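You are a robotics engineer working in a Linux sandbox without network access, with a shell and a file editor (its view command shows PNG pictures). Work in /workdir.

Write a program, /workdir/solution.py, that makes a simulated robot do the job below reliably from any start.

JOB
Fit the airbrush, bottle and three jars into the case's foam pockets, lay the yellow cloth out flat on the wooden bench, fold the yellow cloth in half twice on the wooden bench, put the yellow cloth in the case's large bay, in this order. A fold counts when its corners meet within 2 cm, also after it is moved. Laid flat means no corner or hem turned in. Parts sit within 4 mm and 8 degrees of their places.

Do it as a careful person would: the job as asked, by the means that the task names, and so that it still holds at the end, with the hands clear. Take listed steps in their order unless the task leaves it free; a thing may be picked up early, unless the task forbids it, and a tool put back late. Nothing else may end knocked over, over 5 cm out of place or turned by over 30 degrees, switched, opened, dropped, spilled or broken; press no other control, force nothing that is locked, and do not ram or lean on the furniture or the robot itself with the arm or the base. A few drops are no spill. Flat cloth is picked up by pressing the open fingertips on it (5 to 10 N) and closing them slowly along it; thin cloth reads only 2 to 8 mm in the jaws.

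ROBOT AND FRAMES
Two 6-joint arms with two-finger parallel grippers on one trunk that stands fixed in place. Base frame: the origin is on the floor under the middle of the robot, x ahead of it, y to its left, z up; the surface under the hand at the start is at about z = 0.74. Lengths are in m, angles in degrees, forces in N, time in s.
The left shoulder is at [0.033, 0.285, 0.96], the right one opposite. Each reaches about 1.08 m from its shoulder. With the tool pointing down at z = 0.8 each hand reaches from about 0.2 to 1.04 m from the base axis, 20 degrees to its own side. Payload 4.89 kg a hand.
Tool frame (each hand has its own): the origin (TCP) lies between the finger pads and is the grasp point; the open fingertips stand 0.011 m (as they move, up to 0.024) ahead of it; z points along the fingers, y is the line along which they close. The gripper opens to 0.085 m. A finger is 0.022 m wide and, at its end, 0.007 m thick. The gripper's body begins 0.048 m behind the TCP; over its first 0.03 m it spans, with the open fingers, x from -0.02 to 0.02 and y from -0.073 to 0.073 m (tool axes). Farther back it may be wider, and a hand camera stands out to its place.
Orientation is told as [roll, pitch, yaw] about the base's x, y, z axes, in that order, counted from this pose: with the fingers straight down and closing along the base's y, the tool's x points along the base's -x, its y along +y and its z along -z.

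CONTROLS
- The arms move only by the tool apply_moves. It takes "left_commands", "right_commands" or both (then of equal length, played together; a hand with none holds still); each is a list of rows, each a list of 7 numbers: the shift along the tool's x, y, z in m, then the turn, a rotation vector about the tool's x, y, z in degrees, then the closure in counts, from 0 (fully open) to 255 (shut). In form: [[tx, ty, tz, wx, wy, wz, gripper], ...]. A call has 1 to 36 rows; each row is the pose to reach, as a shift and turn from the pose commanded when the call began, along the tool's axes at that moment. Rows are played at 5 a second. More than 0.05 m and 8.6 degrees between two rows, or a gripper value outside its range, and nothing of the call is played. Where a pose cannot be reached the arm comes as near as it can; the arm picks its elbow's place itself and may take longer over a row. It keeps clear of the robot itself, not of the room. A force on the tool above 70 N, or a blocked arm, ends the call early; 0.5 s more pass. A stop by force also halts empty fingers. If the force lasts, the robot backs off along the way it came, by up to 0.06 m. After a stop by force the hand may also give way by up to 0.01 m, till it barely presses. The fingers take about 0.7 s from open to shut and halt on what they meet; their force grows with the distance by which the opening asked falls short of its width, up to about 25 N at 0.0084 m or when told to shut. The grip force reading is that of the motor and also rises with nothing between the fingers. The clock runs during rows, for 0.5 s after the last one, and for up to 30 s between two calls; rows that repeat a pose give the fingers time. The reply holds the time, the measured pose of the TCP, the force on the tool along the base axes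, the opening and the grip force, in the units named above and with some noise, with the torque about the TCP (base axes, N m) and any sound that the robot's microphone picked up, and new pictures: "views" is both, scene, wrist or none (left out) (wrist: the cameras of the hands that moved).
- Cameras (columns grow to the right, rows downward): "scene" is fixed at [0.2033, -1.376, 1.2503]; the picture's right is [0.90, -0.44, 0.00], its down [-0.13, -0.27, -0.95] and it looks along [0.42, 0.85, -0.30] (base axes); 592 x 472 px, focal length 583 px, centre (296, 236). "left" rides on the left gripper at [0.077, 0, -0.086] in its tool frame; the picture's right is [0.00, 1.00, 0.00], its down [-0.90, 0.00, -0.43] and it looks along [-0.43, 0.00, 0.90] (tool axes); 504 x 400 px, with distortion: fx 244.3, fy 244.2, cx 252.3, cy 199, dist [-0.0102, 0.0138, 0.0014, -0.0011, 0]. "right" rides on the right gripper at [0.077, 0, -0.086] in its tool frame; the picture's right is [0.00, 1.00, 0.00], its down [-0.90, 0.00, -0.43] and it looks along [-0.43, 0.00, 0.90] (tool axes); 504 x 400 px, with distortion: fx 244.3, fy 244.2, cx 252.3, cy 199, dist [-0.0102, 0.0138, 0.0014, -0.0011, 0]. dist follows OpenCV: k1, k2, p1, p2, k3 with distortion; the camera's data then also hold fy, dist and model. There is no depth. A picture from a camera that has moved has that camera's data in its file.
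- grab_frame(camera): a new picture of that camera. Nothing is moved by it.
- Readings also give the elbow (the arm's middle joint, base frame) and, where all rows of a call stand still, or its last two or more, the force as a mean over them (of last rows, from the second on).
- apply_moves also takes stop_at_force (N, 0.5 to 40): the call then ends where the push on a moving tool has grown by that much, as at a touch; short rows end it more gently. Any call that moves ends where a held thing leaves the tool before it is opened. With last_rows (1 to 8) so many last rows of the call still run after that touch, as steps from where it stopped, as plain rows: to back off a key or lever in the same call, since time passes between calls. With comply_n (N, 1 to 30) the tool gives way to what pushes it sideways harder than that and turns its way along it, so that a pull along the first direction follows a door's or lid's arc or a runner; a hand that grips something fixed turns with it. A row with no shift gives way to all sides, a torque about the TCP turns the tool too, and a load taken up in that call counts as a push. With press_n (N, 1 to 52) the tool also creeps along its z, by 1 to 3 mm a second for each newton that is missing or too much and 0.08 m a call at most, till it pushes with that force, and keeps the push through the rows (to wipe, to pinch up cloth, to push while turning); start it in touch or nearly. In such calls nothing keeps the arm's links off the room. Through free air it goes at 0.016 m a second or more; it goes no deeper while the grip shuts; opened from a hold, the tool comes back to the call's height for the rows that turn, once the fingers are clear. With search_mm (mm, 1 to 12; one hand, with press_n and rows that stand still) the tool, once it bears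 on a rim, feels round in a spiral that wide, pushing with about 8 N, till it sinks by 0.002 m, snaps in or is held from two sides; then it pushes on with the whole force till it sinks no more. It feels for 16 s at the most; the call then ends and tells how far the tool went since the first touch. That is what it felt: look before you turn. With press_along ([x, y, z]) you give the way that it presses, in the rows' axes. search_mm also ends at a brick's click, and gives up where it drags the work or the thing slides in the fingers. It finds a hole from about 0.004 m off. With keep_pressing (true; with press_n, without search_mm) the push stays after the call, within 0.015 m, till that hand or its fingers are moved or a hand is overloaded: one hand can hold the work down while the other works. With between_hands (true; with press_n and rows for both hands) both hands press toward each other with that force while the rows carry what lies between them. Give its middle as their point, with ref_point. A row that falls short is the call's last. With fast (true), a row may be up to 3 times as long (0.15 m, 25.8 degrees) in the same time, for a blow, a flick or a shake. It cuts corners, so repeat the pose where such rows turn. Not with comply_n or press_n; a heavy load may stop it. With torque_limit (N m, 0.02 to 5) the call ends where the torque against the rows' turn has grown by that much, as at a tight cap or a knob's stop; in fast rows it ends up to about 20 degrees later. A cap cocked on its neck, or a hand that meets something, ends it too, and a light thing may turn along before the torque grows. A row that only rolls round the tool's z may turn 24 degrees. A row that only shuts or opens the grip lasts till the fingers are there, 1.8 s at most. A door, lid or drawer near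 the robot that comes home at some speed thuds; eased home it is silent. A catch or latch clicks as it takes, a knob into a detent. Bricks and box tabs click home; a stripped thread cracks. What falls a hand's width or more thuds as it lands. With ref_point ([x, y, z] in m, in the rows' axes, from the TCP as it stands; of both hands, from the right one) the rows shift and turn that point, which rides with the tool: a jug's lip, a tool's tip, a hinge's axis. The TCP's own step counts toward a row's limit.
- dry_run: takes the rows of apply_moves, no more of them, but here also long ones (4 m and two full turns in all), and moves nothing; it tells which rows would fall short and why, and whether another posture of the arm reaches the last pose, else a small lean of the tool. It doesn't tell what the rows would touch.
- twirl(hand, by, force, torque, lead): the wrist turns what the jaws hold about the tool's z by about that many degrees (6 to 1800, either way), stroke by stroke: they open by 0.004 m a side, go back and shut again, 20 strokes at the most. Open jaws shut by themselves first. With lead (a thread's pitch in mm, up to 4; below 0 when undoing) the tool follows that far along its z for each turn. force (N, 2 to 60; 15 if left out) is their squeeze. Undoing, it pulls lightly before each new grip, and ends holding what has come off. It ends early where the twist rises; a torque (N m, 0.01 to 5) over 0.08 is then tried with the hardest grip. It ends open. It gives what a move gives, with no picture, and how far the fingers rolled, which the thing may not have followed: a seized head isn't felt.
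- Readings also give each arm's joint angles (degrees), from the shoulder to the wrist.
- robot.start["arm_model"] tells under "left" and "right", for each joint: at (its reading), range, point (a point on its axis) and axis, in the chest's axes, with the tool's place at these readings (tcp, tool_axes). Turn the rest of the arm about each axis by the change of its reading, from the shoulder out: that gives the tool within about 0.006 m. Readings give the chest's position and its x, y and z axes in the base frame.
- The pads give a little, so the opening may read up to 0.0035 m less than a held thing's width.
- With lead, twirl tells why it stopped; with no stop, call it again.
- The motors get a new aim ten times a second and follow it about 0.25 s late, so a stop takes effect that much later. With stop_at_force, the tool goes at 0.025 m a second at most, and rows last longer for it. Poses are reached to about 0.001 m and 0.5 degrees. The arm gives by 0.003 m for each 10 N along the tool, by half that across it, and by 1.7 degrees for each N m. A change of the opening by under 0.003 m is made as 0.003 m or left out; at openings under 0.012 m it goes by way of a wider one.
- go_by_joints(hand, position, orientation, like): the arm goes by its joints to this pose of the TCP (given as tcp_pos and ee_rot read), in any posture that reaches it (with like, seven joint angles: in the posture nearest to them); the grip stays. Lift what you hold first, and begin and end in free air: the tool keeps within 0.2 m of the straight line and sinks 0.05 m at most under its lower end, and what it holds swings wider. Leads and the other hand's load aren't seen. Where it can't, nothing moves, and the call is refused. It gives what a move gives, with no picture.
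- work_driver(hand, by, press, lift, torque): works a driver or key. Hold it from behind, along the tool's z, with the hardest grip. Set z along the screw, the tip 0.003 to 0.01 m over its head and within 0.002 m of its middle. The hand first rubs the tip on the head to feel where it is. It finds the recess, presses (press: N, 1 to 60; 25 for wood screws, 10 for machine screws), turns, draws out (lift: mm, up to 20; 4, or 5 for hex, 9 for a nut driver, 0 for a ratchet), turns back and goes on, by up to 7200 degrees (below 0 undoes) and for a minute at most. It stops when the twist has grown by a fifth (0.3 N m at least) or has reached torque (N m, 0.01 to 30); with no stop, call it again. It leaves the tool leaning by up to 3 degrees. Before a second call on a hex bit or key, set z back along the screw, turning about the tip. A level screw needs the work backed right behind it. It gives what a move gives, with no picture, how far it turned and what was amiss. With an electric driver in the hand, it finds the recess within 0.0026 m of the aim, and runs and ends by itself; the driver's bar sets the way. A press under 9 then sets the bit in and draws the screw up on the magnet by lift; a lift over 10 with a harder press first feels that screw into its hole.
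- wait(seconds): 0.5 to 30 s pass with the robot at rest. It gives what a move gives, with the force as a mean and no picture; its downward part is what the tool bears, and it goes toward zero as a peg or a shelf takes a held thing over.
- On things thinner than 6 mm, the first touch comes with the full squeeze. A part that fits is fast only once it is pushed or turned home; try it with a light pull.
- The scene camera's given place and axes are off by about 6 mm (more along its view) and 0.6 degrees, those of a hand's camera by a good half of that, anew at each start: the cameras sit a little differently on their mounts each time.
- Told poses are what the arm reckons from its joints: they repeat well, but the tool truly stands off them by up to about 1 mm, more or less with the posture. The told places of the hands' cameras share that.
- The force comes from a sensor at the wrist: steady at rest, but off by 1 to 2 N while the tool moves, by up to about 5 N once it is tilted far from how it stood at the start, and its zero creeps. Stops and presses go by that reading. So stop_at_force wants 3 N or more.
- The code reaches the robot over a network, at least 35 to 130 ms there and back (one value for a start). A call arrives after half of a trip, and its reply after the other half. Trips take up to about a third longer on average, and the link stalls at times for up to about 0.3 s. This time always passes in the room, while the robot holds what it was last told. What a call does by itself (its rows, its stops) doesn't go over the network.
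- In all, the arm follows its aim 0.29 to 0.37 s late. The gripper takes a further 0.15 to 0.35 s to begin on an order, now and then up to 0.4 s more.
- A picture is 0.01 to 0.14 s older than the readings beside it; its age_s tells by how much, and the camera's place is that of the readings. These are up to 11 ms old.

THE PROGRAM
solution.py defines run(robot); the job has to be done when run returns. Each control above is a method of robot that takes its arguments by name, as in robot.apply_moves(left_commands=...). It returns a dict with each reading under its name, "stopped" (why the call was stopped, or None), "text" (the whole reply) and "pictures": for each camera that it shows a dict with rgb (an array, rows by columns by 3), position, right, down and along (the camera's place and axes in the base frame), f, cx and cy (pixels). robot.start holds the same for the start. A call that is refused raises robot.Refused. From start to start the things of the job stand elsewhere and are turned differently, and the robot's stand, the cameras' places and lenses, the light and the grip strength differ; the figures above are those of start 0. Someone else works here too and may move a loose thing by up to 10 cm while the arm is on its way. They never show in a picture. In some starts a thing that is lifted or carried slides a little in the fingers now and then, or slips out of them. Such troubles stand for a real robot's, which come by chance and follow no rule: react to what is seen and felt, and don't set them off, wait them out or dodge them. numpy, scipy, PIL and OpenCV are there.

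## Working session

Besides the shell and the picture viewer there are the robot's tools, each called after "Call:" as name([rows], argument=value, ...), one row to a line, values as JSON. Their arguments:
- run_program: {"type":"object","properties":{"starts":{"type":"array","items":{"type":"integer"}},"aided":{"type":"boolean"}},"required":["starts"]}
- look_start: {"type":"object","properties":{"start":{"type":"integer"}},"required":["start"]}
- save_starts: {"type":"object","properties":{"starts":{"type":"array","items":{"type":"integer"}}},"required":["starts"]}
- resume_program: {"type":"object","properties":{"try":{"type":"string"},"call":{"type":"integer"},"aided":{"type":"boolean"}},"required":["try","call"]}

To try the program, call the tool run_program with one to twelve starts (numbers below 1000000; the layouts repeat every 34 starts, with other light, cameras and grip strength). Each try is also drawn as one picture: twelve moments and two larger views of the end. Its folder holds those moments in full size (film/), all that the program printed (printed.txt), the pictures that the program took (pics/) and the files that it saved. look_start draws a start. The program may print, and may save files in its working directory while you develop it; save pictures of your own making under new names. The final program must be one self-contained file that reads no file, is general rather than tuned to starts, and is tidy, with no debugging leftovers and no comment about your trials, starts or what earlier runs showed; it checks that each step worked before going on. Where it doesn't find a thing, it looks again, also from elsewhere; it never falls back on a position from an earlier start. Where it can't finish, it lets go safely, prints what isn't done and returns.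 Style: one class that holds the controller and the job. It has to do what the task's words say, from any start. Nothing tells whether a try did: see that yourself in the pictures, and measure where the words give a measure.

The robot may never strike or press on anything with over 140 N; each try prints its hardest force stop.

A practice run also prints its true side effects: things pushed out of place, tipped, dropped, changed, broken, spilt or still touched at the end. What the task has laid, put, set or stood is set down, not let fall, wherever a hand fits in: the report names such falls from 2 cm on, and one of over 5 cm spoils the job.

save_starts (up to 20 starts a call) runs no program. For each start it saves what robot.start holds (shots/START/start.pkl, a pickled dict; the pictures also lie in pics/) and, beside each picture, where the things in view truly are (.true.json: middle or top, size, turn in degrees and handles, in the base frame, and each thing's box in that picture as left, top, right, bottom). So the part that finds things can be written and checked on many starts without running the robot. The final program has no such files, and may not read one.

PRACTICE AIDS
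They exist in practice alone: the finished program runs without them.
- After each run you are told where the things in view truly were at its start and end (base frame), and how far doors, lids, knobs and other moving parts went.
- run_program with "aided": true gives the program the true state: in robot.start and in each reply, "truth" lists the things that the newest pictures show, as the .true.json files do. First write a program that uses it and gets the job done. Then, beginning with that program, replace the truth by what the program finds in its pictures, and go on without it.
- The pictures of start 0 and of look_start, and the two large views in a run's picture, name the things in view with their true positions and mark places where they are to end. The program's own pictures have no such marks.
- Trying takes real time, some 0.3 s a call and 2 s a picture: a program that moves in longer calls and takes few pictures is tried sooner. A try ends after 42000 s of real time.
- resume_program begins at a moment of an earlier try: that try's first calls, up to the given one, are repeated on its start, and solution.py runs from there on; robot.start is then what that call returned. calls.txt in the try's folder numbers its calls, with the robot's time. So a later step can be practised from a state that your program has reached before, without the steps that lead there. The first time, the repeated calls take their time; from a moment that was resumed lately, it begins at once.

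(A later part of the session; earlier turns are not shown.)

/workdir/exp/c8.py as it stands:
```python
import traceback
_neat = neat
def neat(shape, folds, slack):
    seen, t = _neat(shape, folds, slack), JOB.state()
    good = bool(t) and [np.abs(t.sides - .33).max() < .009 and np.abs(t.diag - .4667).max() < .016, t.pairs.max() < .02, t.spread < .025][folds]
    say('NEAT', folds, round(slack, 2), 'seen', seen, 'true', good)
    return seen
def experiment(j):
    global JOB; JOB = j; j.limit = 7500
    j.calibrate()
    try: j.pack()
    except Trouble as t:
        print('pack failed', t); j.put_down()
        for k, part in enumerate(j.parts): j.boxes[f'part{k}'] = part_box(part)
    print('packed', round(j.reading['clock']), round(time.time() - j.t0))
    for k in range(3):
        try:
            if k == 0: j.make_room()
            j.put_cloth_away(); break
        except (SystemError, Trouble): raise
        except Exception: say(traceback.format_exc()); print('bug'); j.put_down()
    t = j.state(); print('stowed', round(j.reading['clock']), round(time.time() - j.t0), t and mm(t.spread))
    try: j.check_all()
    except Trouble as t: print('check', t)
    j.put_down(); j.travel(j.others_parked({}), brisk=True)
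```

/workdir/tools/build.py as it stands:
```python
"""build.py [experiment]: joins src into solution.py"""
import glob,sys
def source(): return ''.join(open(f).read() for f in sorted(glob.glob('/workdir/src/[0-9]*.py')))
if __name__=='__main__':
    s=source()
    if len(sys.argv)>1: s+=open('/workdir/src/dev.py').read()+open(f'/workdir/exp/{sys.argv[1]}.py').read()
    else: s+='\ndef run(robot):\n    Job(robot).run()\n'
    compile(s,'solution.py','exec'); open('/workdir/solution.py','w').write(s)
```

```bash
cd /workdir; grep -E "SEARCH|INSPECT|TAKE|TOOK|PRINT|LOWER|SITS|TIME" runs/044_start42/dev.txt | cut -c1-200; cat tools/brief.py; cat tools/story.sh; df -h /workdir | tail -1; free -m | head -2
```

```text
SEARCH 0 ['jar 0.73 at [0.527 0.215 0.768] tilt 178 err [-1.4 -0.2  4.6] true tilt 180', 'jar 0.68 at [0.677 0.084 0.763] tilt 0 err [2.8 0.2 0. ] true tilt 0']
INSPECT [0.527 0.215 0.768] ['jar 0.77 at [0.527 0.215 0.764] tilt 179 err [-0.9  0.   0.8] true tilt 180']
TAKE jar 0.77 at [0.527 0.215 0.764] tilt 179 err [-0.9  0.   0.8] true tilt 180 right slant 135 gap 0.017
TOOK 0.0317
LOWER 0.5 [ 0.1 -0.3 -0.2]
INSPECT [ 0.68  -0.038  0.756] ['jar 0.74 at [ 0.681 -0.038  0.756] tilt 90 err [ 0.8 -0.5  0. ] true tilt 90']
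TAKE jar 0.74 at [ 0.681 -0.038  0.756] tilt 90 err [ 0.8 -0.5  0. ] true tilt 90 right slant 45 gap 0.015
TOOK 0.0319
LOWER -0.2 [-0.4 -0.4 -0.3]
INSPECT [ 0.66  -0.03   0.763] ['jar 0.82 at [0.675 0.084 0.763] tilt 0 err [0.7 0.2 0. ] true tilt 0', 'jar 0.72 at [ 0.66  -0.03   0.763] tilt 0 err [-0.1 -0.3  0. ] true tilt 0']
TAKE jar 0.72 at [ 0.66  -0.03   0.763] tilt 0 err [-0.1 -0.3  0. ] true tilt 0 left slant 0 gap 0.058
TOOK 0.0319
LOWER 0.5 [ 0.8 -0.2  1.4]
SITS 3 None
INSPECT [0.675 0.084 0.763] ['jar 0.70 at [0.674 0.085 0.763] tilt 0 err [-0.1  0.5  0. ] true tilt 0']
TAKE jar 0.70 at [0.674 0.085 0.763] tilt 0 err [-0.1  0.5  0. ] true tilt 0 right slant 0 gap 0.075
TOOK 0.0317
LOWER -1.3 [-0.1  0.5 -0.5]
SITS 4 None
SITS 0 None
SITS 1 None
SITS 2 None
SITS 3 None
SITS 4 None
PRINT packed 206
TIME 206 {'apply_moves': 145, 'wait': 25, 'grab_frame': 15} cpu 22 pictures 28
"""One line a cloth step."""
import sys,re,glob
run=sys.argv[1]
for d in [f'runs/{run}_start{s}' for s in sys.argv[2:]] or sorted(glob.glob(f'runs/{run}_start*')):
    out=[]
    for l in open(d+'/dev.txt'):
        w=l.split()
        if l.startswith('DRAG'): out.append(w[1][:4]+re.search(r'out (\S+)',l)[1]+('L' if 'lean 22' in l else '')+('1' if 0 else ''))
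        elif l.startswith('TUG'): out.append('T'+(w[3]+'/'+w[-1] if w[1]=='True' else 'x'))
        elif l.startswith('PINCH') and w[2]=='False': out.append('MISS'+w[1])
        elif l.startswith('PINCH scoop'): out.append('scoop')
        elif l.startswith('SHAPE'): out.append(f'#{w[1]}:{w[3]}')
        elif l.startswith('NEAT') and 'True' in l: out.append(f'<{w[1]}{w[4][0]}{w[6][0]}>')
        elif l.startswith('PRINT') and out: out.append('!'+' '.join(w[3:7]))
    print(d[-7:],' '.join(out))
#!/bin/bash
# story.sh run start... : compact cloth story
r=$1; shift
for s in "$@"; do echo "=== $s"; python3 - runs/${r}_start$s/dev.txt <<'P'
import re,sys,os
t=open(sys.argv[1]).read(); t=t[t.index('PRINT packed'):] if 'PRINT packed' in t else t; out=''; clock=''
nums=lambda s:','.join(str(round(float(x))) for x in re.findall(r'-?\d+\.?\d*',s))
for l in t.split('\n'):
    m=re.match(r'\s+\[\d+ (\d+)/',l)
    if m:
        clock=m[1]
        if re.search('stopped|heard|out of reach',l): out+=' !'+l.split('lee')[0].split()[-1]+':'+l.split('lee')[1][:50]
        continue
    w=l.split()
    if not w: continue
    if w[0]=='SHAPE': out+=f'\n{clock} #{w[1]} a{w[3][1:] if w[3][0]=="0" else w[3]} '+nums(re.search(r'size \[(.*?)\]',l)[1])
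    elif l.startswith('TRUE seen'): out+=' T'+nums(re.search(r'sides \[(.*?)\]',l)[1])
    elif w[0]=='NEAT': out+=f' N{w[1]}{w[4][0]}{w[6][0]}'+('f' if len(w)>7 else '')
    elif w[0]=='PINCH': out+=f' P.{w[1][:4]}{"" if w[2]=="True" else "!"}'+'/'.join(re.findall(r'w=([\d.]+)',l))
    elif w[0]=='TIP': out+=f' tip{w[3][2:]}'
    elif w[0]=='TOOKTIP': out+='+' if w[1]=='True' else '-'
    elif w[0]=='STRETCH': out+=f' S{w[1][2:]}'
    elif w[0]=='DRAG': out+=' D'+re.search(r'out (\S+)',l)[1]+'/'+re.search(r'swing (\S+)',l)[1]
    elif w[0]=='SMOOTH': out+=' sm'+w[2][0]
    elif w[0]=='TUG': out+=f' TUG{w[1][0]}({w[3]},{w[5]},{w[9]})'
    elif w[0] in('FOLDVAR','STOWVAR'): out+=' '+w[0][0]+'V'+'_'.join(w[1:])
    elif w[0]=='PRINT': out+=' <'+' '.join(w[1:]).replace('trying again: ','')[:40]+'>'
print(out)
P
done
/dev/vda        252G  2.6G   79G   4% /
               total        used        free      shared  buff/cache   available
Mem:            3984         343        3561          13         301        3641
```

```bash
cd /workdir && ls -d runs/025_* | tr '\n' ' '; sed -i 's/j.limit = 7500/j.limit = 8400/' exp/c8.py && timeout 100 python3 tools/dry2.py 4 | cut -c1-200; python3 tools/build.py c8 && rm -rf /tmp/src_045 && cp -r src /tmp/src_045 && sed -i "s/        elif l.startswith('PINCH') and/        elif l.startswith('DRAW'): out.append('D'+(w[3]+'\/'+w[7] if w[1]=='True' else 'x'))\n        elif l.startswith('PINCH') and/" tools/brief.py
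```

```text
runs/025_start21 runs/025_start35 runs/025_start36 runs/025_start39 runs/025_start41 runs/025_start42 runs/025_start43 runs/025_start44 runs/025_start47 runs/025_start48 runs/025_start50 runs/025_start56 4 241 cpu 8 open2:-10/-10 43 | spre2:-180/-42L 32 | draw1 | free 28 | fold2:-90/0 20 | pat | turn 0 | pat | stow ('r', 86, -180) []
```

Call:
run_program(starts=[69,71,74,76,77,78,80,82,84,86,89,91], aided=true)

```text
start 69: the program ran to its end; ended at 1096 s after 605 calls; force stops 1, the hardest at 82 N; side effects: none; picture: runs/045_start69/film.png
truly, at the start (base frame, m): airbrush case middle [0.598, -0.149, 0.755], turned 5.0 degrees; airbrush middle [0.443, 0.42, 0.755], turned -79.0 degrees; mixing jar middle [0.46, 0.577, 0.756], turned 11.0 degrees; mixing jar middle [0.559, 0.584, 0.756], turned -167.0 degrees; mixing jar middle [0.579, 0.497, 0.771], turned -79.0 degrees; cleaner bottle middle [0.531, 0.353, 0.79], turned 48.0 degrees; yellow cloth middle [0.624, 0.199, 0.766], its own corners [[0.605, 0.173, 0.745], [0.681, 0.086, 0.742], [0.578, 0.276, 0.772], [0.572, 0.309, 0.741]], 20% lying open; wooden bench top [0.745, 0.095, 0.74], turned -90.0 degrees; case's large bay top [0.592, -0.084, 0.744], turned 5.0 degrees; airbrush board middle [0.507, 0.432, 0.744], turned -79.0 degrees; teal club t-shirt middle [0.847, 0.482, 0.784], its own corners (two of the hem, then the upper outer ends) [[0.753, 0.474, 0.743], [0.858, 0.502, 0.742], [0.766, 0.354, 0.752], [0.778, 0.542, 0.741]], the middle of its top edge [0.957, 0.451, 0.744], 12% lying open
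truly, at the end (base frame, m): airbrush case middle [0.603, -0.182, 0.755], turned 6.0 degrees; airbrush middle [0.613, -0.31, 0.759], turned 6.0 degrees; mixing jar middle [0.523, -0.256, 0.775], turned 115.0 degrees; mixing jar middle [0.578, -0.251, 0.775], turned -89.0 degrees; mixing jar middle [0.634, -0.245, 0.775], turned -103.0 degrees; cleaner bottle middle [0.694, -0.242, 0.794], turned -5.0 degrees; yellow cloth middle [0.597, -0.117, 0.751], its own corners [[0.685, -0.167, 0.755], [0.689, -0.175, 0.746], [0.688, -0.167, 0.745], [0.679, -0.169, 0.745]], 25% lying open; wooden bench top [0.745, 0.095, 0.74], turned -90.0 degrees; case's large bay top [0.597, -0.116, 0.744], turned 6.0 degrees; airbrush board middle [0.498, 0.47, 0.744], turned -78.0 degrees; hut roof middle [0.668, -0.645, 0.772], turned -90.0 degrees; end wall middle [0.74, -0.645, 0.776], turned -90.0 degrees
packed 558 686
stowed 1080 2590 12.7

start 71: the program ran to its end; ended at 1166 s after 627 calls; force stops 0; side effects: none; picture: runs/045_start71/film.png
truly, at the start (base frame, m): airbrush case middle [0.515, -0.246, 0.755], turned -14.0 degrees; airbrush middle [0.416, 0.382, 0.755], turned -91.0 degrees; mixing jar middle [0.594, 0.42, 0.771], turned -96.0 degrees; mixing jar middle [0.533, 0.232, 0.757], turned -175.0 degrees; mixing jar middle [0.501, 0.389, 0.771], turned -13.0 degrees; cleaner bottle middle [0.67, 0.319, 0.759], turned 91.0 degrees; yellow cloth middle [0.536, 0.141, 0.77], its own corners [[0.51, 0.136, 0.741], [0.58, 0.03, 0.744], [0.541, 0.202, 0.797], [0.511, 0.259, 0.741]], 21% lying open; wooden bench top [0.695, 0.045, 0.74], turned -90.0 degrees; case's large bay top [0.53, -0.182, 0.744], turned -14.0 degrees; airbrush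 board middle [0.482, 0.382, 0.744], turned -91.0 degrees; teal club t-shirt middle [0.797, 0.432, 0.784], its own corners (two of the hem, then the upper outer ends) [[0.703, 0.424, 0.743], [0.808, 0.452, 0.742], [0.717, 0.304, 0.751], [0.728, 0.492, 0.741]], the middle of its top edge [0.907, 0.401, 0.744], 12% lying open
truly, at the end (base frame, m): airbrush case middle [0.515, -0.246, 0.755], turned -14.0 degrees; airbrush middle [0.482, -0.372, 0.759], turned -14.0 degrees; mixing jar middle [0.468, -0.304, 0.775], turned -115.0 degrees; mixing jar middle [0.414, -0.29, 0.775], turned -107.0 degrees; mixing jar middle [0.523, -0.317, 0.775], turned -43.0 degrees; cleaner bottle middle [0.581, -0.331, 0.794], turned 44.0 degrees; yellow cloth middle [0.54, -0.181, 0.749], its own corners [[0.47, -0.102, 0.751], [0.512, -0.112, 0.745], [0.474, -0.09, 0.745], [0.47, -0.094, 0.753]], 25% lying open; wooden bench top [0.695, 0.045, 0.74], turned -90.0 degrees; case's large bay top [0.531, -0.182, 0.744], turned -14.0 degrees; airbrush board middle [0.482, 0.414, 0.744], turned -90.0 degrees; hut roof middle [0.618, -0.695, 0.772], turned -90.0 degrees; end wall middle [0.69, -0.695, 0.776], turned -90.0 degrees; door wall middle [0.742, -0.695, 0.776], turned -90.0 degrees; hut parts board middle [0.72, -0.695, 0.75], turned -90.0 degrees; teal club t-shirt middle [0.797, 0.432, 0.784], its own corners (two of the hem, then the upper outer ends) [[0.703, 0.424, 0.743], [0.808, 0.452, 0.742], [0.716, 0.303, 0.752], [0.728, 0.492, 0.741]], the middle of its top edge [0.907, 0.401, 0.744], 12% lying open
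trying again: the jaws missed the jar
packed 535 681
stowed 1150 2826 46.4

start 74: the program ran to its end; ended at 1263 s after 645 calls; force stops 0; side effects: none; picture: runs/045_start74/film.png
truly, at the start (base frame, m): airbrush case middle [0.675, -0.267, 0.755], turned 177.0 degrees; airbrush middle [0.533, 0.445, 0.755], turned -92.0 degrees; mixing jar middle [0.62, 0.537, 0.771], turned 6.0 degrees; mixing jar middle [0.624, 0.294, 0.757], turned 167.0 degrees; mixing jar middle [0.722, 0.291, 0.756], turned -171.0 degrees; cleaner bottle middle [0.615, 0.419, 0.79], turned -169.0 degrees; yellow cloth middle [0.636, 0.163, 0.766], its own corners [[0.624, 0.143, 0.745], [0.706, 0.057, 0.746], [0.611, 0.211, 0.787], [0.609, 0.29, 0.741]], 21% lying open; wooden bench top [0.845, 0.095, 0.74], turned -90.0 degrees; case's large bay top [0.671, -0.333, 0.744], turned 177.0 degrees; airbrush board middle [0.599, 0.443, 0.744], turned -92.0 degrees
truly, at the end (base frame, m): airbrush case middle [0.675, -0.269, 0.755], turned 177.0 degrees; airbrush middle [0.685, -0.14, 0.759], turned 177.0 degrees; mixing jar middle [0.655, -0.202, 0.775], turned 153.0 degrees; mixing jar middle [0.765, -0.207, 0.775], turned 161.0 degrees; mixing jar middle [0.709, -0.204, 0.775], turned 47.0 degrees; cleaner bottle middle [0.594, -0.196, 0.794], turned -6.0 degrees; yellow cloth middle [0.677, -0.339, 0.75], its own corners [[0.589, -0.399, 0.749], [0.599, -0.388, 0.745], [0.59, -0.406, 0.745], [0.587, -0.402, 0.745]], 26% lying open; wooden bench top [0.845, 0.095, 0.74], turned -90.0 degrees; case's large bay top [0.672, -0.335, 0.744], turned 177.0 degrees; airbrush board middle [0.599, 0.443, 0.744], turned -92.0 degrees
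packed 407 528
stowed 1246 3469 20.1

start 76: the program ran to its end; ended at 1791 s after 945 calls; force stops 1, the hardest at 91 N; side effects: none; picture: runs/045_start76/film.png
truly, at the start (base frame, m): airbrush case middle [0.465, -0.162, 0.755], turned 11.0 degrees; airbrush middle [0.329, 0.317, 0.753], turned -41.0 degrees; mixing jar middle [0.533, 0.529, 0.756], turned 179.0 degrees; mixing jar middle [0.442, 0.455, 0.771], turned -5.0 degrees; mixing jar middle [0.541, 0.237, 0.756], turned -176.0 degrees; cleaner bottle middle [0.56, 0.375, 0.79], turned 152.0 degrees; yellow cloth middle [0.478, 0.113, 0.765], its own corners [[0.434, 0.112, 0.741], [0.518, 0.043, 0.753], [0.49, 0.21, 0.772], [0.464, 0.224, 0.741]], 17% lying open; wooden bench top [0.645, 0.045, 0.74], turned -90.0 degrees; case's large bay top [0.453, -0.097, 0.744], turned 11.0 degrees; airbrush board middle [0.452, 0.379, 0.744], turned -87.0 degrees; teal club t-shirt middle [0.747, 0.432, 0.784], its own corners (two of the hem, then the upper outer ends) [[0.653, 0.424, 0.743], [0.758, 0.452, 0.742], [0.666, 0.304, 0.752], [0.678, 0.492, 0.741]], the middle of its top edge [0.857, 0.401, 0.744], 12% lying open
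truly, at the end (base frame, m): airbrush case middle [0.472, -0.197, 0.755], turned 11.0 degrees; airbrush middle [0.49, -0.324, 0.759], turned 11.0 degrees; mixing jar middle [0.453, -0.267, 0.775], turned 105.0 degrees; mixing jar middle [0.508, -0.256, 0.775], turned -24.0 degrees; mixing jar middle [0.397, -0.278, 0.775], turned -31.0 degrees; cleaner bottle middle [0.567, -0.247, 0.794], turned 148.0 degrees; yellow cloth middle [0.452, -0.133, 0.751], its own corners [[0.547, -0.183, 0.755], [0.534, -0.186, 0.745], [0.546, -0.183, 0.759], [0.548, -0.189, 0.758]], 25% lying open; wooden bench top [0.645, 0.045, 0.74], turned -90.0 degrees; case's large bay top [0.459, -0.132, 0.744], turned 11.0 degrees; airbrush board middle [0.449, 0.421, 0.744], turned -88.0 degrees; hut roof middle [0.568, -0.695, 0.772], turned -90.0 degrees; end wall middle [0.64, -0.695, 0.776], turned -90.0 degrees; door wall middle [0.692, -0.695, 0.776], turned -90.0 degrees; teal club t-shirt middle [0.747, 0.432, 0.783], its own corners (two of the hem, then the upper outer ends) [[0.653, 0.424, 0.743], [0.758, 0.452, 0.742], [0.67, 0.293, 0.745], [0.678, 0.492, 0.741]], the middle of its top edge [0.857, 0.401, 0.744], 12% lying open; hut parts board middle [0.67, -0.695, 0.75], turned -90.0 degrees; end wall middle [0.744, -0.695, 0.776], turned -90.0 degrees
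packed 460 572
stowed 1777 6560 19.3

start 77: the program ran to its end; ended at 1060 s after 573 calls; force stops 0; side effects: none; picture: runs/045_start77/film.png
truly, at the start (base frame, m): airbrush case middle [0.574, -0.137, 0.755], turned -1.0 degrees; airbrush middle [0.381, 0.43, 0.755], turned -87.0 degrees; mixing jar middle [0.507, 0.469, 0.771], turned -154.0 degrees; mixing jar middle [0.457, 0.39, 0.771], turned -71.0 degrees; mixing jar middle [0.521, 0.581, 0.756], turned 1.0 degrees; cleaner bottle middle [0.472, 0.259, 0.759], turned 6.0 degrees; yellow cloth middle [0.611, 0.127, 0.768], its own corners [[0.58, 0.138, 0.741], [0.65, 0.06, 0.744], [0.701, 0.159, 0.741], [0.593, 0.254, 0.741]], 19% lying open; wooden bench top [0.695, 0.095, 0.74], turned -90.0 degrees; case's large bay top [0.575, -0.071, 0.744], turned -1.0 degrees; teal club t-shirt middle [0.797, 0.482, 0.784], its own corners (two of the hem, then the upper outer ends) [[0.703, 0.474, 0.743], [0.808, 0.502, 0.742], [0.716, 0.354, 0.752], [0.728, 0.542, 0.741]], the middle of its top edge [0.907, 0.451, 0.744], 12% lying open; airbrush board middle [0.446, 0.434, 0.744], turned -87.0 degrees
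truly, at the end (base frame, m): airbrush case middle [0.575, -0.173, 0.755], turned -1.0 degrees; airbrush middle [0.57, -0.302, 0.759], turned -1.0 degrees; mixing jar middle [0.598, -0.239, 0.775], turned 176.0 degrees; mixing jar middle [0.543, -0.238, 0.775], turned -87.0 degrees; mixing jar middle [0.486, -0.237, 0.775], turned -141.0 degrees; cleaner bottle middle [0.659, -0.242, 0.794], turned 39.0 degrees; yellow cloth middle [0.572, -0.101, 0.75], its own corners [[0.483, -0.045, 0.76], [0.521, -0.048, 0.745], [0.493, -0.044, 0.745], [0.485, -0.044, 0.75]], 25% lying open; wooden bench top [0.695, 0.095, 0.74], turned -90.0 degrees; case's large bay top [0.576, -0.107, 0.744], turned -1.0 degrees; airbrush board middle [0.437, 0.476, 0.744], turned -87.0 degrees; hut roof middle [0.618, -0.645, 0.772], turned -90.0 degrees; end wall middle [0.69, -0.645, 0.776], turned -90.0 degrees; door wall middle [0.742, -0.645, 0.776], turned -90.0 degrees; hut parts board middle [0.72, -0.645, 0.75], turned -90.0 degrees
packed 481 586
stowed 1044 2960 41.0

start 78: the program ran to its end; ended at 954 s after 513 calls; force stops 0; side effects: none; picture: runs/045_start78/film.png
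truly, at the start (base frame, m): airbrush case middle [0.676, -0.232, 0.755], turned 168.0 degrees; airbrush middle [0.527, 0.421, 0.755], turned -91.0 degrees; mixing jar middle [0.759, 0.381, 0.756], turned 86.0 degrees; mixing jar middle [0.6, 0.34, 0.771], turned -140.0 degrees; mixing jar middle [0.676, 0.566, 0.756], turned 3.0 degrees; cleaner bottle middle [0.653, 0.44, 0.79], turned 174.0 degrees; yellow cloth middle [0.758, 0.124, 0.766], its own corners [[0.728, 0.135, 0.741], [0.798, 0.035, 0.745], [0.764, 0.217, 0.77], [0.727, 0.242, 0.741]], 17% lying open; wooden bench top [0.845, 0.095, 0.74], turned -90.0 degrees; case's large bay top [0.662, -0.297, 0.744], turned 168.0 degrees; airbrush board middle [0.592, 0.42, 0.744], turned -91.0 degrees
truly, at the end (base frame, m): airbrush case middle [0.677, -0.229, 0.755], turned 168.0 degrees; airbrush middle [0.708, -0.103, 0.759], turned 168.0 degrees; mixing jar middle [0.722, -0.172, 0.775], turned -38.0 degrees; mixing jar middle [0.669, -0.159, 0.775], turned 28.0 degrees; mixing jar middle [0.777, -0.183, 0.775], turned 28.0 degrees; cleaner bottle middle [0.61, -0.145, 0.794], turned -33.0 degrees; yellow cloth middle [0.649, -0.292, 0.75], its own corners [[0.55, -0.34, 0.746], [0.551, -0.338, 0.745], [0.56, -0.337, 0.745], [0.566, -0.344, 0.76]], 25% lying open; wooden bench top [0.845, 0.095, 0.74], turned -90.0 degrees; case's large bay top [0.663, -0.294, 0.744], turned 168.0 degrees; airbrush board middle [0.592, 0.459, 0.744], turned -90.0 degrees
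packed 495 602
stowed 940 2262 22.0

start 80: the program ran to its end; ended at 1893 s after 963 calls; force stops 0; side effects: none; picture: runs/045_start80/film.png
truly, at the start (base frame, m): airbrush case middle [0.681, -0.43, 0.755], turned -158.0 degrees; airbrush middle [0.538, 0.312, 0.755], turned -79.0 degrees; mixing jar middle [0.636, 0.482, 0.756], turned -173.0 degrees; mixing jar middle [0.572, 0.471, 0.756], turned -171.0 degrees; mixing jar middle [0.735, 0.218, 0.763], turned 26.0 degrees; cleaner bottle middle [0.702, 0.351, 0.79], turned -102.0 degrees; yellow cloth middle [0.691, 0.01, 0.765], its own corners [[0.661, -0.016, 0.744], [0.746, -0.104, 0.741], [0.694, 0.101, 0.775], [0.652, 0.119, 0.741]], 21% lying open; wooden bench top [0.845, -0.005, 0.74], turned -90.0 degrees; case's large bay top [0.705, -0.492, 0.744], turned -158.0 degrees; airbrush board middle [0.603, 0.325, 0.744], turned -79.0 degrees
truly, at the end (base frame, m): airbrush case middle [0.676, -0.435, 0.755], turned -160.0 degrees; airbrush middle [0.636, -0.311, 0.759], turned -159.0 degrees; mixing jar middle [0.682, -0.361, 0.775], turned 33.0 degrees; mixing jar middle [0.631, -0.381, 0.775], turned -6.0 degrees; mixing jar middle [0.736, -0.343, 0.775], turned -169.0 degrees; cleaner bottle middle [0.575, -0.401, 0.794], turned -7.0 degrees; yellow cloth middle [0.701, -0.494, 0.751], its own corners [[0.636, -0.526, 0.766], [0.595, -0.46, 0.749], [0.599, -0.467, 0.748], [0.62, -0.473, 0.751]], 26% lying open; wooden bench top [0.845, -0.005, 0.74], turned -90.0 degrees; case's large bay top [0.699, -0.497, 0.744], turned -160.0 degrees; airbrush board middle [0.603, 0.325, 0.744], turned -79.0 degrees
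trying again: the bottle was lost on the way
packed 668 815
stowed 1879 5365 79.5

start 82: the program ran to its end; ended at 1114 s after 595 calls; force stops 0; side effects: none; picture: runs/045_start82/film.png
truly, at the start (base frame, m): airbrush case middle [0.566, -0.315, 0.755], turned -161.0 degrees; airbrush middle [0.423, 0.318, 0.754], turned -34.0 degrees; mixing jar middle [0.581, 0.361, 0.771], turned -29.0 degrees; mixing jar middle [0.559, 0.23, 0.771], turned 147.0 degrees; mixing jar middle [0.647, 0.455, 0.756], turned -179.0 degrees; cleaner bottle middle [0.736, 0.34, 0.76], turned 91.0 degrees; yellow cloth middle [0.544, -0.05, 0.763], its own corners [[0.528, -0.049, 0.743], [0.602, -0.099, 0.751], [0.53, 0.028, 0.775], [0.496, 0.053, 0.741]], 19% lying open; wooden bench top [0.745, -0.005, 0.74], turned -90.0 degrees; case's large bay top [0.588, -0.378, 0.744], turned -161.0 degrees; airbrush board middle [0.548, 0.319, 0.744], turned -93.0 degrees
truly, at the end (base frame, m): airbrush case middle [0.564, -0.315, 0.755], turned -161.0 degrees; airbrush middle [0.529, -0.19, 0.759], turned -161.0 degrees; mixing jar middle [0.573, -0.241, 0.775], turned 154.0 degrees; mixing jar middle [0.519, -0.26, 0.775], turned -59.0 degrees; mixing jar middle [0.625, -0.224, 0.775], turned 0.0 degrees; cleaner bottle middle [0.462, -0.277, 0.794], turned -44.0 degrees; yellow cloth middle [0.578, -0.379, 0.75], its own corners [[0.637, -0.286, 0.745], [0.629, -0.303, 0.745], [0.64, -0.296, 0.764], [0.635, -0.29, 0.749]], 25% lying open; wooden bench top [0.745, -0.005, 0.74], turned -90.0 degrees; case's large bay top [0.585, -0.377, 0.744], turned -161.0 degrees; airbrush board middle [0.546, 0.361, 0.744], turned -96.0 degrees; hut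 roof middle [0.668, -0.745, 0.772], turned -90.0 degrees
packed 546 705
stowed 1100 2626 23.0

start 84: the program ran to its end; ended at 1354 s after 729 calls; force stops 0; side effects: none; picture: runs/045_start84/film.png
truly, at the start (base frame, m): airbrush case middle [0.602, -0.236, 0.755], turned 177.0 degrees; airbrush middle [0.569, 0.385, 0.755], turned -89.0 degrees; mixing jar middle [0.632, 0.474, 0.771], turned 79.0 degrees; mixing jar middle [0.528, 0.534, 0.756], turned -3.0 degrees; mixing jar middle [0.801, 0.385, 0.756], turned -92.0 degrees; cleaner bottle middle [0.749, 0.331, 0.79], turned -88.0 degrees; yellow cloth middle [0.71, 0.031, 0.764], its own corners [[0.684, 0.049, 0.741], [0.747, -0.045, 0.75], [0.77, 0.105, 0.779], [0.711, 0.147, 0.741]], 21% lying open; wooden bench top [0.845, 0.045, 0.74], turned -90.0 degrees; case's large bay top [0.598, -0.302, 0.744], turned 177.0 degrees; airbrush board middle [0.634, 0.387, 0.744], turned -89.0 degrees
truly, at the end (base frame, m): airbrush case middle [0.6, -0.259, 0.755], turned 177.0 degrees; airbrush middle [0.61, -0.13, 0.759], turned 178.0 degrees; mixing jar middle [0.58, -0.191, 0.775], turned -118.0 degrees; mixing jar middle [0.69, -0.197, 0.775], turned 10.0 degrees; mixing jar middle [0.635, -0.195, 0.775], turned -61.0 degrees; cleaner bottle middle [0.52, -0.187, 0.794], turned 89.0 degrees; yellow cloth middle [0.603, -0.33, 0.75], its own corners [[0.521, -0.383, 0.745], [0.525, -0.374, 0.772], [0.509, -0.397, 0.745], [0.513, -0.379, 0.745]], 26% lying open; wooden bench top [0.845, 0.045, 0.74], turned -90.0 degrees; case's large bay top [0.597, -0.325, 0.744], turned 177.0 degrees; airbrush board middle [0.629, 0.424, 0.744], turned -87.0 degrees
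trying again: the jar was lost on the way
trying again: the jar couldn't be put where it was to go
trying again: the jar couldn't be put where it was to go
packed 799 1047
trying again: the hanging cloth isn't to be seen
stowed 1339 3255 38.9

start 86: the program ran to its end; ended at 832 s after 462 calls; force stops 0; side effects: none; picture: runs/045_start86/film.png
truly, at the start (base frame, m): airbrush case middle [0.619, -0.172, 0.755], turned -172.0 degrees; airbrush middle [0.528, 0.446, 0.755], turned -66.0 degrees; mixing jar middle [0.611, 0.467, 0.771], turned -44.0 degrees; mixing jar middle [0.69, 0.508, 0.771], turned -143.0 degrees; mixing jar middle [0.592, 0.564, 0.771], turned 2.0 degrees; cleaner bottle middle [0.699, 0.422, 0.79], turned 12.0 degrees; yellow cloth middle [0.684, 0.16, 0.763], its own corners [[0.663, 0.143, 0.741], [0.71, 0.026, 0.76], [0.729, 0.264, 0.764], [0.687, 0.293, 0.741]], 24% lying open; wooden bench top [0.795, 0.145, 0.74], turned -90.0 degrees; case's large bay top [0.627, -0.237, 0.744], turned -172.0 degrees; airbrush board middle [0.588, 0.474, 0.744], turned -66.0 degrees; teal club t-shirt middle [0.897, 0.532, 0.784], its own corners (two of the hem, then the upper outer ends) [[0.803, 0.524, 0.743], [0.908, 0.551, 0.742], [0.816, 0.404, 0.752], [0.828, 0.592, 0.741]], the middle of its top edge [1.007, 0.501, 0.744], 12% lying open
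truly, at the end (base frame, m): airbrush case middle [0.625, -0.209, 0.755], turned -173.0 degrees; airbrush middle [0.612, -0.079, 0.759], turned -172.0 degrees; mixing jar middle [0.704, -0.132, 0.775], turned 113.0 degrees; mixing jar middle [0.593, -0.146, 0.775], turned 29.0 degrees; mixing jar middle [0.648, -0.139, 0.775], turned 160.0 degrees; cleaner bottle middle [0.533, -0.151, 0.794], turned -176.0 degrees; yellow cloth middle [0.623, -0.277, 0.75], its own corners [[0.698, -0.33, 0.745], [0.719, -0.329, 0.759], [0.717, -0.333, 0.756], [0.717, -0.333, 0.753]], 25% lying open; wooden bench top [0.795, 0.145, 0.74], turned -90.0 degrees; case's large bay top [0.633, -0.274, 0.744], turned -173.0 degrees; airbrush board middle [0.573, 0.508, 0.744], turned -66.0 degrees; hut roof middle [0.718, -0.595, 0.772], turned -90.0 degrees
trying again: the jaws missed the jar
packed 367 461
stowed 817 2032 25.3

start 89: the program ran to its end; ended at 2164 s after 1094 calls; force stops 0; side effects: none; picture: runs/045_start89/film.png
truly, at the start (base frame, m): airbrush case middle [0.48, -0.062, 0.755], turned 10.0 degrees; airbrush middle [0.378, 0.511, 0.755], turned -95.0 degrees; mixing jar middle [0.442, 0.447, 0.771], turned 93.0 degrees; mixing jar middle [0.473, 0.576, 0.771], turned -50.0 degrees; mixing jar middle [0.278, 0.552, 0.756], turned -94.0 degrees; cleaner bottle middle [0.538, 0.484, 0.79], turned -85.0 degrees; yellow cloth middle [0.478, 0.236, 0.766], its own corners [[0.47, 0.229, 0.741], [0.544, 0.125, 0.749], [0.548, 0.322, 0.745], [0.457, 0.362, 0.741]], 23% lying open; wooden bench top [0.645, 0.145, 0.74], turned -90.0 degrees; case's large bay top [0.468, 0.003, 0.744], turned 10.0 degrees; airbrush board middle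 [0.444, 0.505, 0.744], turned -95.0 degrees
truly, at the end (base frame, m): airbrush case middle [0.459, -0.106, 0.755], turned 21.0 degrees; airbrush middle [0.502, -0.227, 0.759], turned 21.0 degrees; mixing jar middle [0.505, -0.158, 0.775], turned 83.0 degrees; mixing jar middle [0.453, -0.178, 0.775], turned -74.0 degrees; mixing jar middle [0.401, -0.199, 0.775], turned -45.0 degrees; cleaner bottle middle [0.562, -0.139, 0.794], turned -95.0 degrees; yellow cloth middle [0.765, 0.207, 0.743], its own corners [[0.691, 0.422, 0.743], [0.553, 0.119, 0.743], [0.84, -0.007, 0.746], [0.959, 0.292, 0.743]], 92% lying open; wooden bench top [0.645, 0.145, 0.74], turned -90.0 degrees; case's large bay top [0.435, -0.045, 0.744], turned 21.0 degrees; teal club t-shirt middle [0.739, 0.53, 0.782], its own corners (two of the hem, then the upper outer ends) [[0.648, 0.525, 0.744], [0.757, 0.546, 0.742], [0.614, 0.437, 0.746], [0.678, 0.593, 0.741]], the middle of its top edge [0.856, 0.492, 0.744], 12% lying open
trying again: the airbrush was lost on the way
trying again: the fingers met something on the way to the jar
trying again: the jar was lost on the way
packed 672 886
ERR Trouble("the cloth isn't folded in the bay")

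start 91: the program ran to its end; ended at 1620 s after 833 calls; force stops 0; side effects: none; picture: runs/045_start91/film.png
truly, at the start (base frame, m): airbrush case middle [0.581, -0.298, 0.755], turned 178.0 degrees; airbrush middle [0.372, 0.359, 0.754], turned -19.0 degrees; mixing jar middle [0.602, 0.39, 0.771], turned -107.0 degrees; mixing jar middle [0.335, 0.262, 0.756], turned -88.0 degrees; mixing jar middle [0.488, 0.233, 0.771], turned 112.0 degrees; cleaner bottle middle [0.69, 0.296, 0.759], turned 95.0 degrees; yellow cloth middle [0.529, 0.096, 0.766], its own corners [[0.511, 0.065, 0.745], [0.567, -0.028, 0.773], [0.525, 0.175, 0.794], [0.509, 0.206, 0.741]], 22% lying open; wooden bench top [0.695, -0.005, 0.74], turned -90.0 degrees; case's large bay top [0.579, -0.364, 0.744], turned 178.0 degrees; airbrush board middle [0.5, 0.316, 0.744], turned -85.0 degrees; teal club t-shirt middle [0.797, 0.382, 0.784], its own corners (two of the hem, then the upper outer ends) [[0.703, 0.374, 0.743], [0.808, 0.402, 0.742], [0.716, 0.254, 0.752], [0.728, 0.442, 0.741]], the middle of its top edge [0.907, 0.351, 0.744], 12% lying open
truly, at the end (base frame, m): airbrush case middle [0.581, -0.3, 0.755], turned 178.0 degrees; airbrush middle [0.59, -0.172, 0.759], turned 179.0 degrees; mixing jar middle [0.56, -0.234, 0.775], turned 55.0 degrees; mixing jar middle [0.614, -0.236, 0.775], turned -57.0 degrees; mixing jar middle [0.671, -0.237, 0.775], turned 66.0 degrees; cleaner bottle middle [0.498, -0.231, 0.794], turned 33.0 degrees; yellow cloth middle [0.588, -0.369, 0.75], its own corners [[0.504, -0.433, 0.748], [0.504, -0.44, 0.746], [0.505, -0.442, 0.745], [0.518, -0.428, 0.746]], 25% lying open; wooden bench top [0.695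, -0.005, 0.74], turned -90.0 degrees; case's large bay top [0.579, -0.366, 0.744], turned 178.0 degrees; airbrush board middle [0.495, 0.357, 0.744], turned -85.0 degrees; hut roof middle [0.618, -0.745, 0.772], turned -90.0 degrees; end wall middle [0.69, -0.745, 0.776], turned -90.0 degrees; teal club t-shirt middle [0.797, 0.382, 0.784], its own corners (two of the hem, then the upper outer ends) [[0.703, 0.374, 0.743], [0.808, 0.402, 0.742], [0.716, 0.254, 0.752], [0.728, 0.442, 0.741]], the middle of its top edge [0.907, 0.351, 0.744], 12% lying open
packed 527 616
trying again: no free corner of the cloth was to be had
stowed 1606 4960 19.1
```

```bash
cd /workdir; python3 tools/brief.py 045 | cut -c1-900
```

```text
start69 #79:0.19 open['left', #89:0.49 spre-180L #93:0.82 D84/0.0 #94:0.89 D173/133.0 #95:0.87 spre-180L #99:0.92 D1/0.0 #100:0.97 D92/0.0 #101:0.98 T2/98 #102:1.01 <0TT> fold-90 #106:0.52 <1TT> scoop #109:0.26 <2TT> scoop #114:0.26 <2TT> !2590 12.7
start71 #74:0.22 open['left', #84:0.45 spre-180 #88:0.77 spre-10 #92:0.90 D168/-133.0 #93:0.91 D77/0.0 #94:0.91 T166/92 #95:0.95 D77/133.0 #96:0.95 T-106/72 #97:0.94 spre-10 #101:0.99 D165/133.0 #103:0.99 D75/133.0 #104:0.99 T165/98 #106:1.02 <0TT> fold-90 #110:0.52 <1TT> scoop #113:0.26 <2TT> scoop #118:0.27 <2TF> !2826 46.4
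start74 #51:0.22 open['left', #61:0.47 spre-180L #65:0.58 spre-180L #69:0.84 D89/-133.0 #70:0.86 D86/0.0 #71:0.92 Tx spre-180L #75:0.96 D4/0.0 #76:1.00 <0TT> fold-90 #80:0.51 open['left', #90:0.43 spre-180L #94:0.84 D2/-133.0 #95:0.90 D7/0.0 #96:0.94 D97/0.0 #97:0.95 <0FT> <0FT> Tx Tx spre-180L #101:0.99 D4/0.0 #102:1.00 <0FT> <0FT> D94/-133.0 #103:1.00 <0TT> fold-90 #107:0.52 <1TT> scoop #110:0.26 <2TT> scoop #115:0.26 <2TT> !3469 20.1
start76 #71:0.16 open['left', #85:0.49 spre-180L #89:0.79 spre-180 #93:0.97 D178/0.0 #94:0.99 D178/133.0 #95:1.01 <0FT> <0FT> D179/-133.0 #96:1.00 <0FT> <0FT> Tx Tx spre-20 #100:0.94 D65/-133.0 #101:0.94 D152/133.0 #102:1.00 Dx Tx Tx spre-180 #106:0.95 D4/133.0 #107:0.99 D4/-133.0 #108:0.99 <0FT> <0FT> Tx Tx spre-180 #112:0.92 D1/0.0 #113:0.98 D1/-133.0 #114:1.01 <0TT> fold-90 #118:0.52 <1TF> scoop #121:0.27 open['left', #150:0.51 spre-180 #154:0.72 spre-180 #158:0.93 D7/133.0 #159:0.98 D97/133.0 #160:1.01 <0TT> Tx Tx Tx Tx Tx Tx Tx Tx fold-90 #164:0.52 <1TT> scoop #167:0.25 <2TT> scoop #172:0.25 <2TT> !6560 19.3
start77 #75:0.18 open['left', #85:0.54 spre-20 #89:0.90 Tx spre-20 #93:1.01 <0FT> <0FT> D67/-133.0 #94:1.02 <0FT> <0FT> Dx T155/56 #95:1.01 <0FT> <0FT> Dx Tx spre-180L #99:0.94 D-180/0.0 #100:1.01 <0FT> <0FT> D180/-133.0 #101:1.02 <0TT> fold-90 #105:0.52 <1TT> scoop #108:0.27 <2TT> scoop #113:0.26 <2TF> !2960 41.0
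start78 #65:0.17 open['left', #76:0.47 spre0 #80:0.81 spre170L #84:0.98 D171/0.0 #85:0.99 <0FT> <0FT> D82/0.0 #86:0.99 <0TT> fold-90 #90:0.51 <1TT> scoop #93:0.26 <2TT> scoop #98:0.25 <2TT> !2262 22.0
start80 #76:0.21 open['left', #86:0.45 spre-180L #90:0.76 spre0 #94:1.01 <0TT> fold90 #98:0.51 open['left', #112:0.51 spre-180L #116:0.87 spre-180L #120:0.95 D178/0.0 #121:1.00 <0TT> fold90 #125:0.51 <1TT> MISSscoop #127:0.50 <1TT> MISSscoop #129:0.50 <1TT> scoop #132:0.27 <2TF> scoop #137:0.25 <2FT> open['left', #148:0.50 spre-180L #152:0.78 spre0 #156:0.91 D97/-133.0 #157:0.92 D4/-133.0 #158:0.98 D3/133.0 #159:0.97 T180/51 #160:0.99 D91/0.0 #161:0.99 <0TF> fold90 #165:0.51 <1TT> scoop #168:0.26 <2TF> scoop #173:0.26 <2TF> !5365 79.5
start82 #69:0.17 open['left', #79:0.51 spre0 #83:0.73 spre0 #87:0.90 D5/-133.0 #88:0.92 D6/133.0 #89:0.93 T180/84 #90:0.96 D89/-133.0 #91:0.96 Tx spre-180L #95:0.98 D173/0.0 #96:1.00 D83/0.0 #97:1.01 <0TT> fold-90 #101:0.51 <1TT> scoop #104:0.26 <2TT> scoop #109:0.25 <2TT> !2626 23.0
start84 #116:0.19 !the hanging cloth isn't #124:0.16 open['left', #136:0.49 spre-180L #140:0.76 spre-180L #144:0.99 D2/0.0 #145:1.01 <0TT> T2/place #146:1.02 <0TT> fold-90 #150:0.52 <1TF> scoop #153:0.27 <2TF> scoop #158:0.26 <2TF> !3255 38.9
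start86 #64:0.25 open['left', #74:0.51 spre0 #78:0.76 spre170L #83:0.97 D166/0.0 #84:1.01 <0TT> fold-90 #88:0.52 <1TT> scoop #91:0.27 <2TT> scoop #96:0.25 <2TF> !2032 25.3
start89 #122:0.22 open['left', #140:0.54 spre-180L #144:0.80 D92/-133.0 #145:0.82 D3/0.0 #146:0.83 T-3/39 #147:0.89 D180/-133.0 #148:0.86 spre170L #152:0.84 D169/0.0 #153:0.86 D80/133.0 #154:0.91 Dx T-13/86 #155:0.95 D76/-133.0 #156:0.93 Tx spre-20 #160:0.93 D164/133.0 #161:0.94 D74/-133.0 #162:0.94 T163/95 #163:0.94 T-19/70 #164:0.99 Dx spre170L #168:0.91 D169/0.0 #169:0.96 D78/0.0 #170:0.95 Tx Tx spre170L #174:0.90 D171/0.0 #175:0.93 D170/133.0 #176:0.94 Tx T166/67 #177:0.94 Tx spre-20 #181:0.84 D154/133.0 #182:0.89 D64/-133.0 #183:0.89 Tx spre-20 #187:0.89 Dx Tx spre-20 #192:0.89 D170/0.0 #193:0.93 D80/0.0 #194:0.94 Tx Tx spre-20 #199:0.93 Dx Tx Tx spre-20 #204:0.84 D168/133.0 #205:0.94 D77/-133.0 #206:0.96 Dx Tx Tx spre-20 #210:0.90 Dx Tx Tx spre-20 #214:0.89 Dx Tx spre-20 !cloth isn't folded in
start91 #69:0.27 open['left', #79:0.58 spre-180 #83:0.84 D179/0.0 #84:0.90 D-1/-133.0 #85:0.92 T2/84 #86:0.93 T-2/85 #87:0.93 spre-10 #91:0.98 D168/133.0 #92:1.00 <0FT> <0FT> Dx T166/99 #94:1.03 <0TT> fold-90 #98:0.52 <1TT> scoop #101:0.32 open['left', #116:0.37 !no free corner of #117:0.38 open['left', #127:0.51 spre-180 #131:0.92 D178/0.0 #132:0.93 D89/-133.0 #133:0.91 Tx Tx spre-10 #137:0.98 Dx T170/95 #138:1.03 <0TT> fold-90 #142:0.52 <1TT> scoop #145:0.26 <2TT> scoop #150:0.25 <2TT> !4960 19.1
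```

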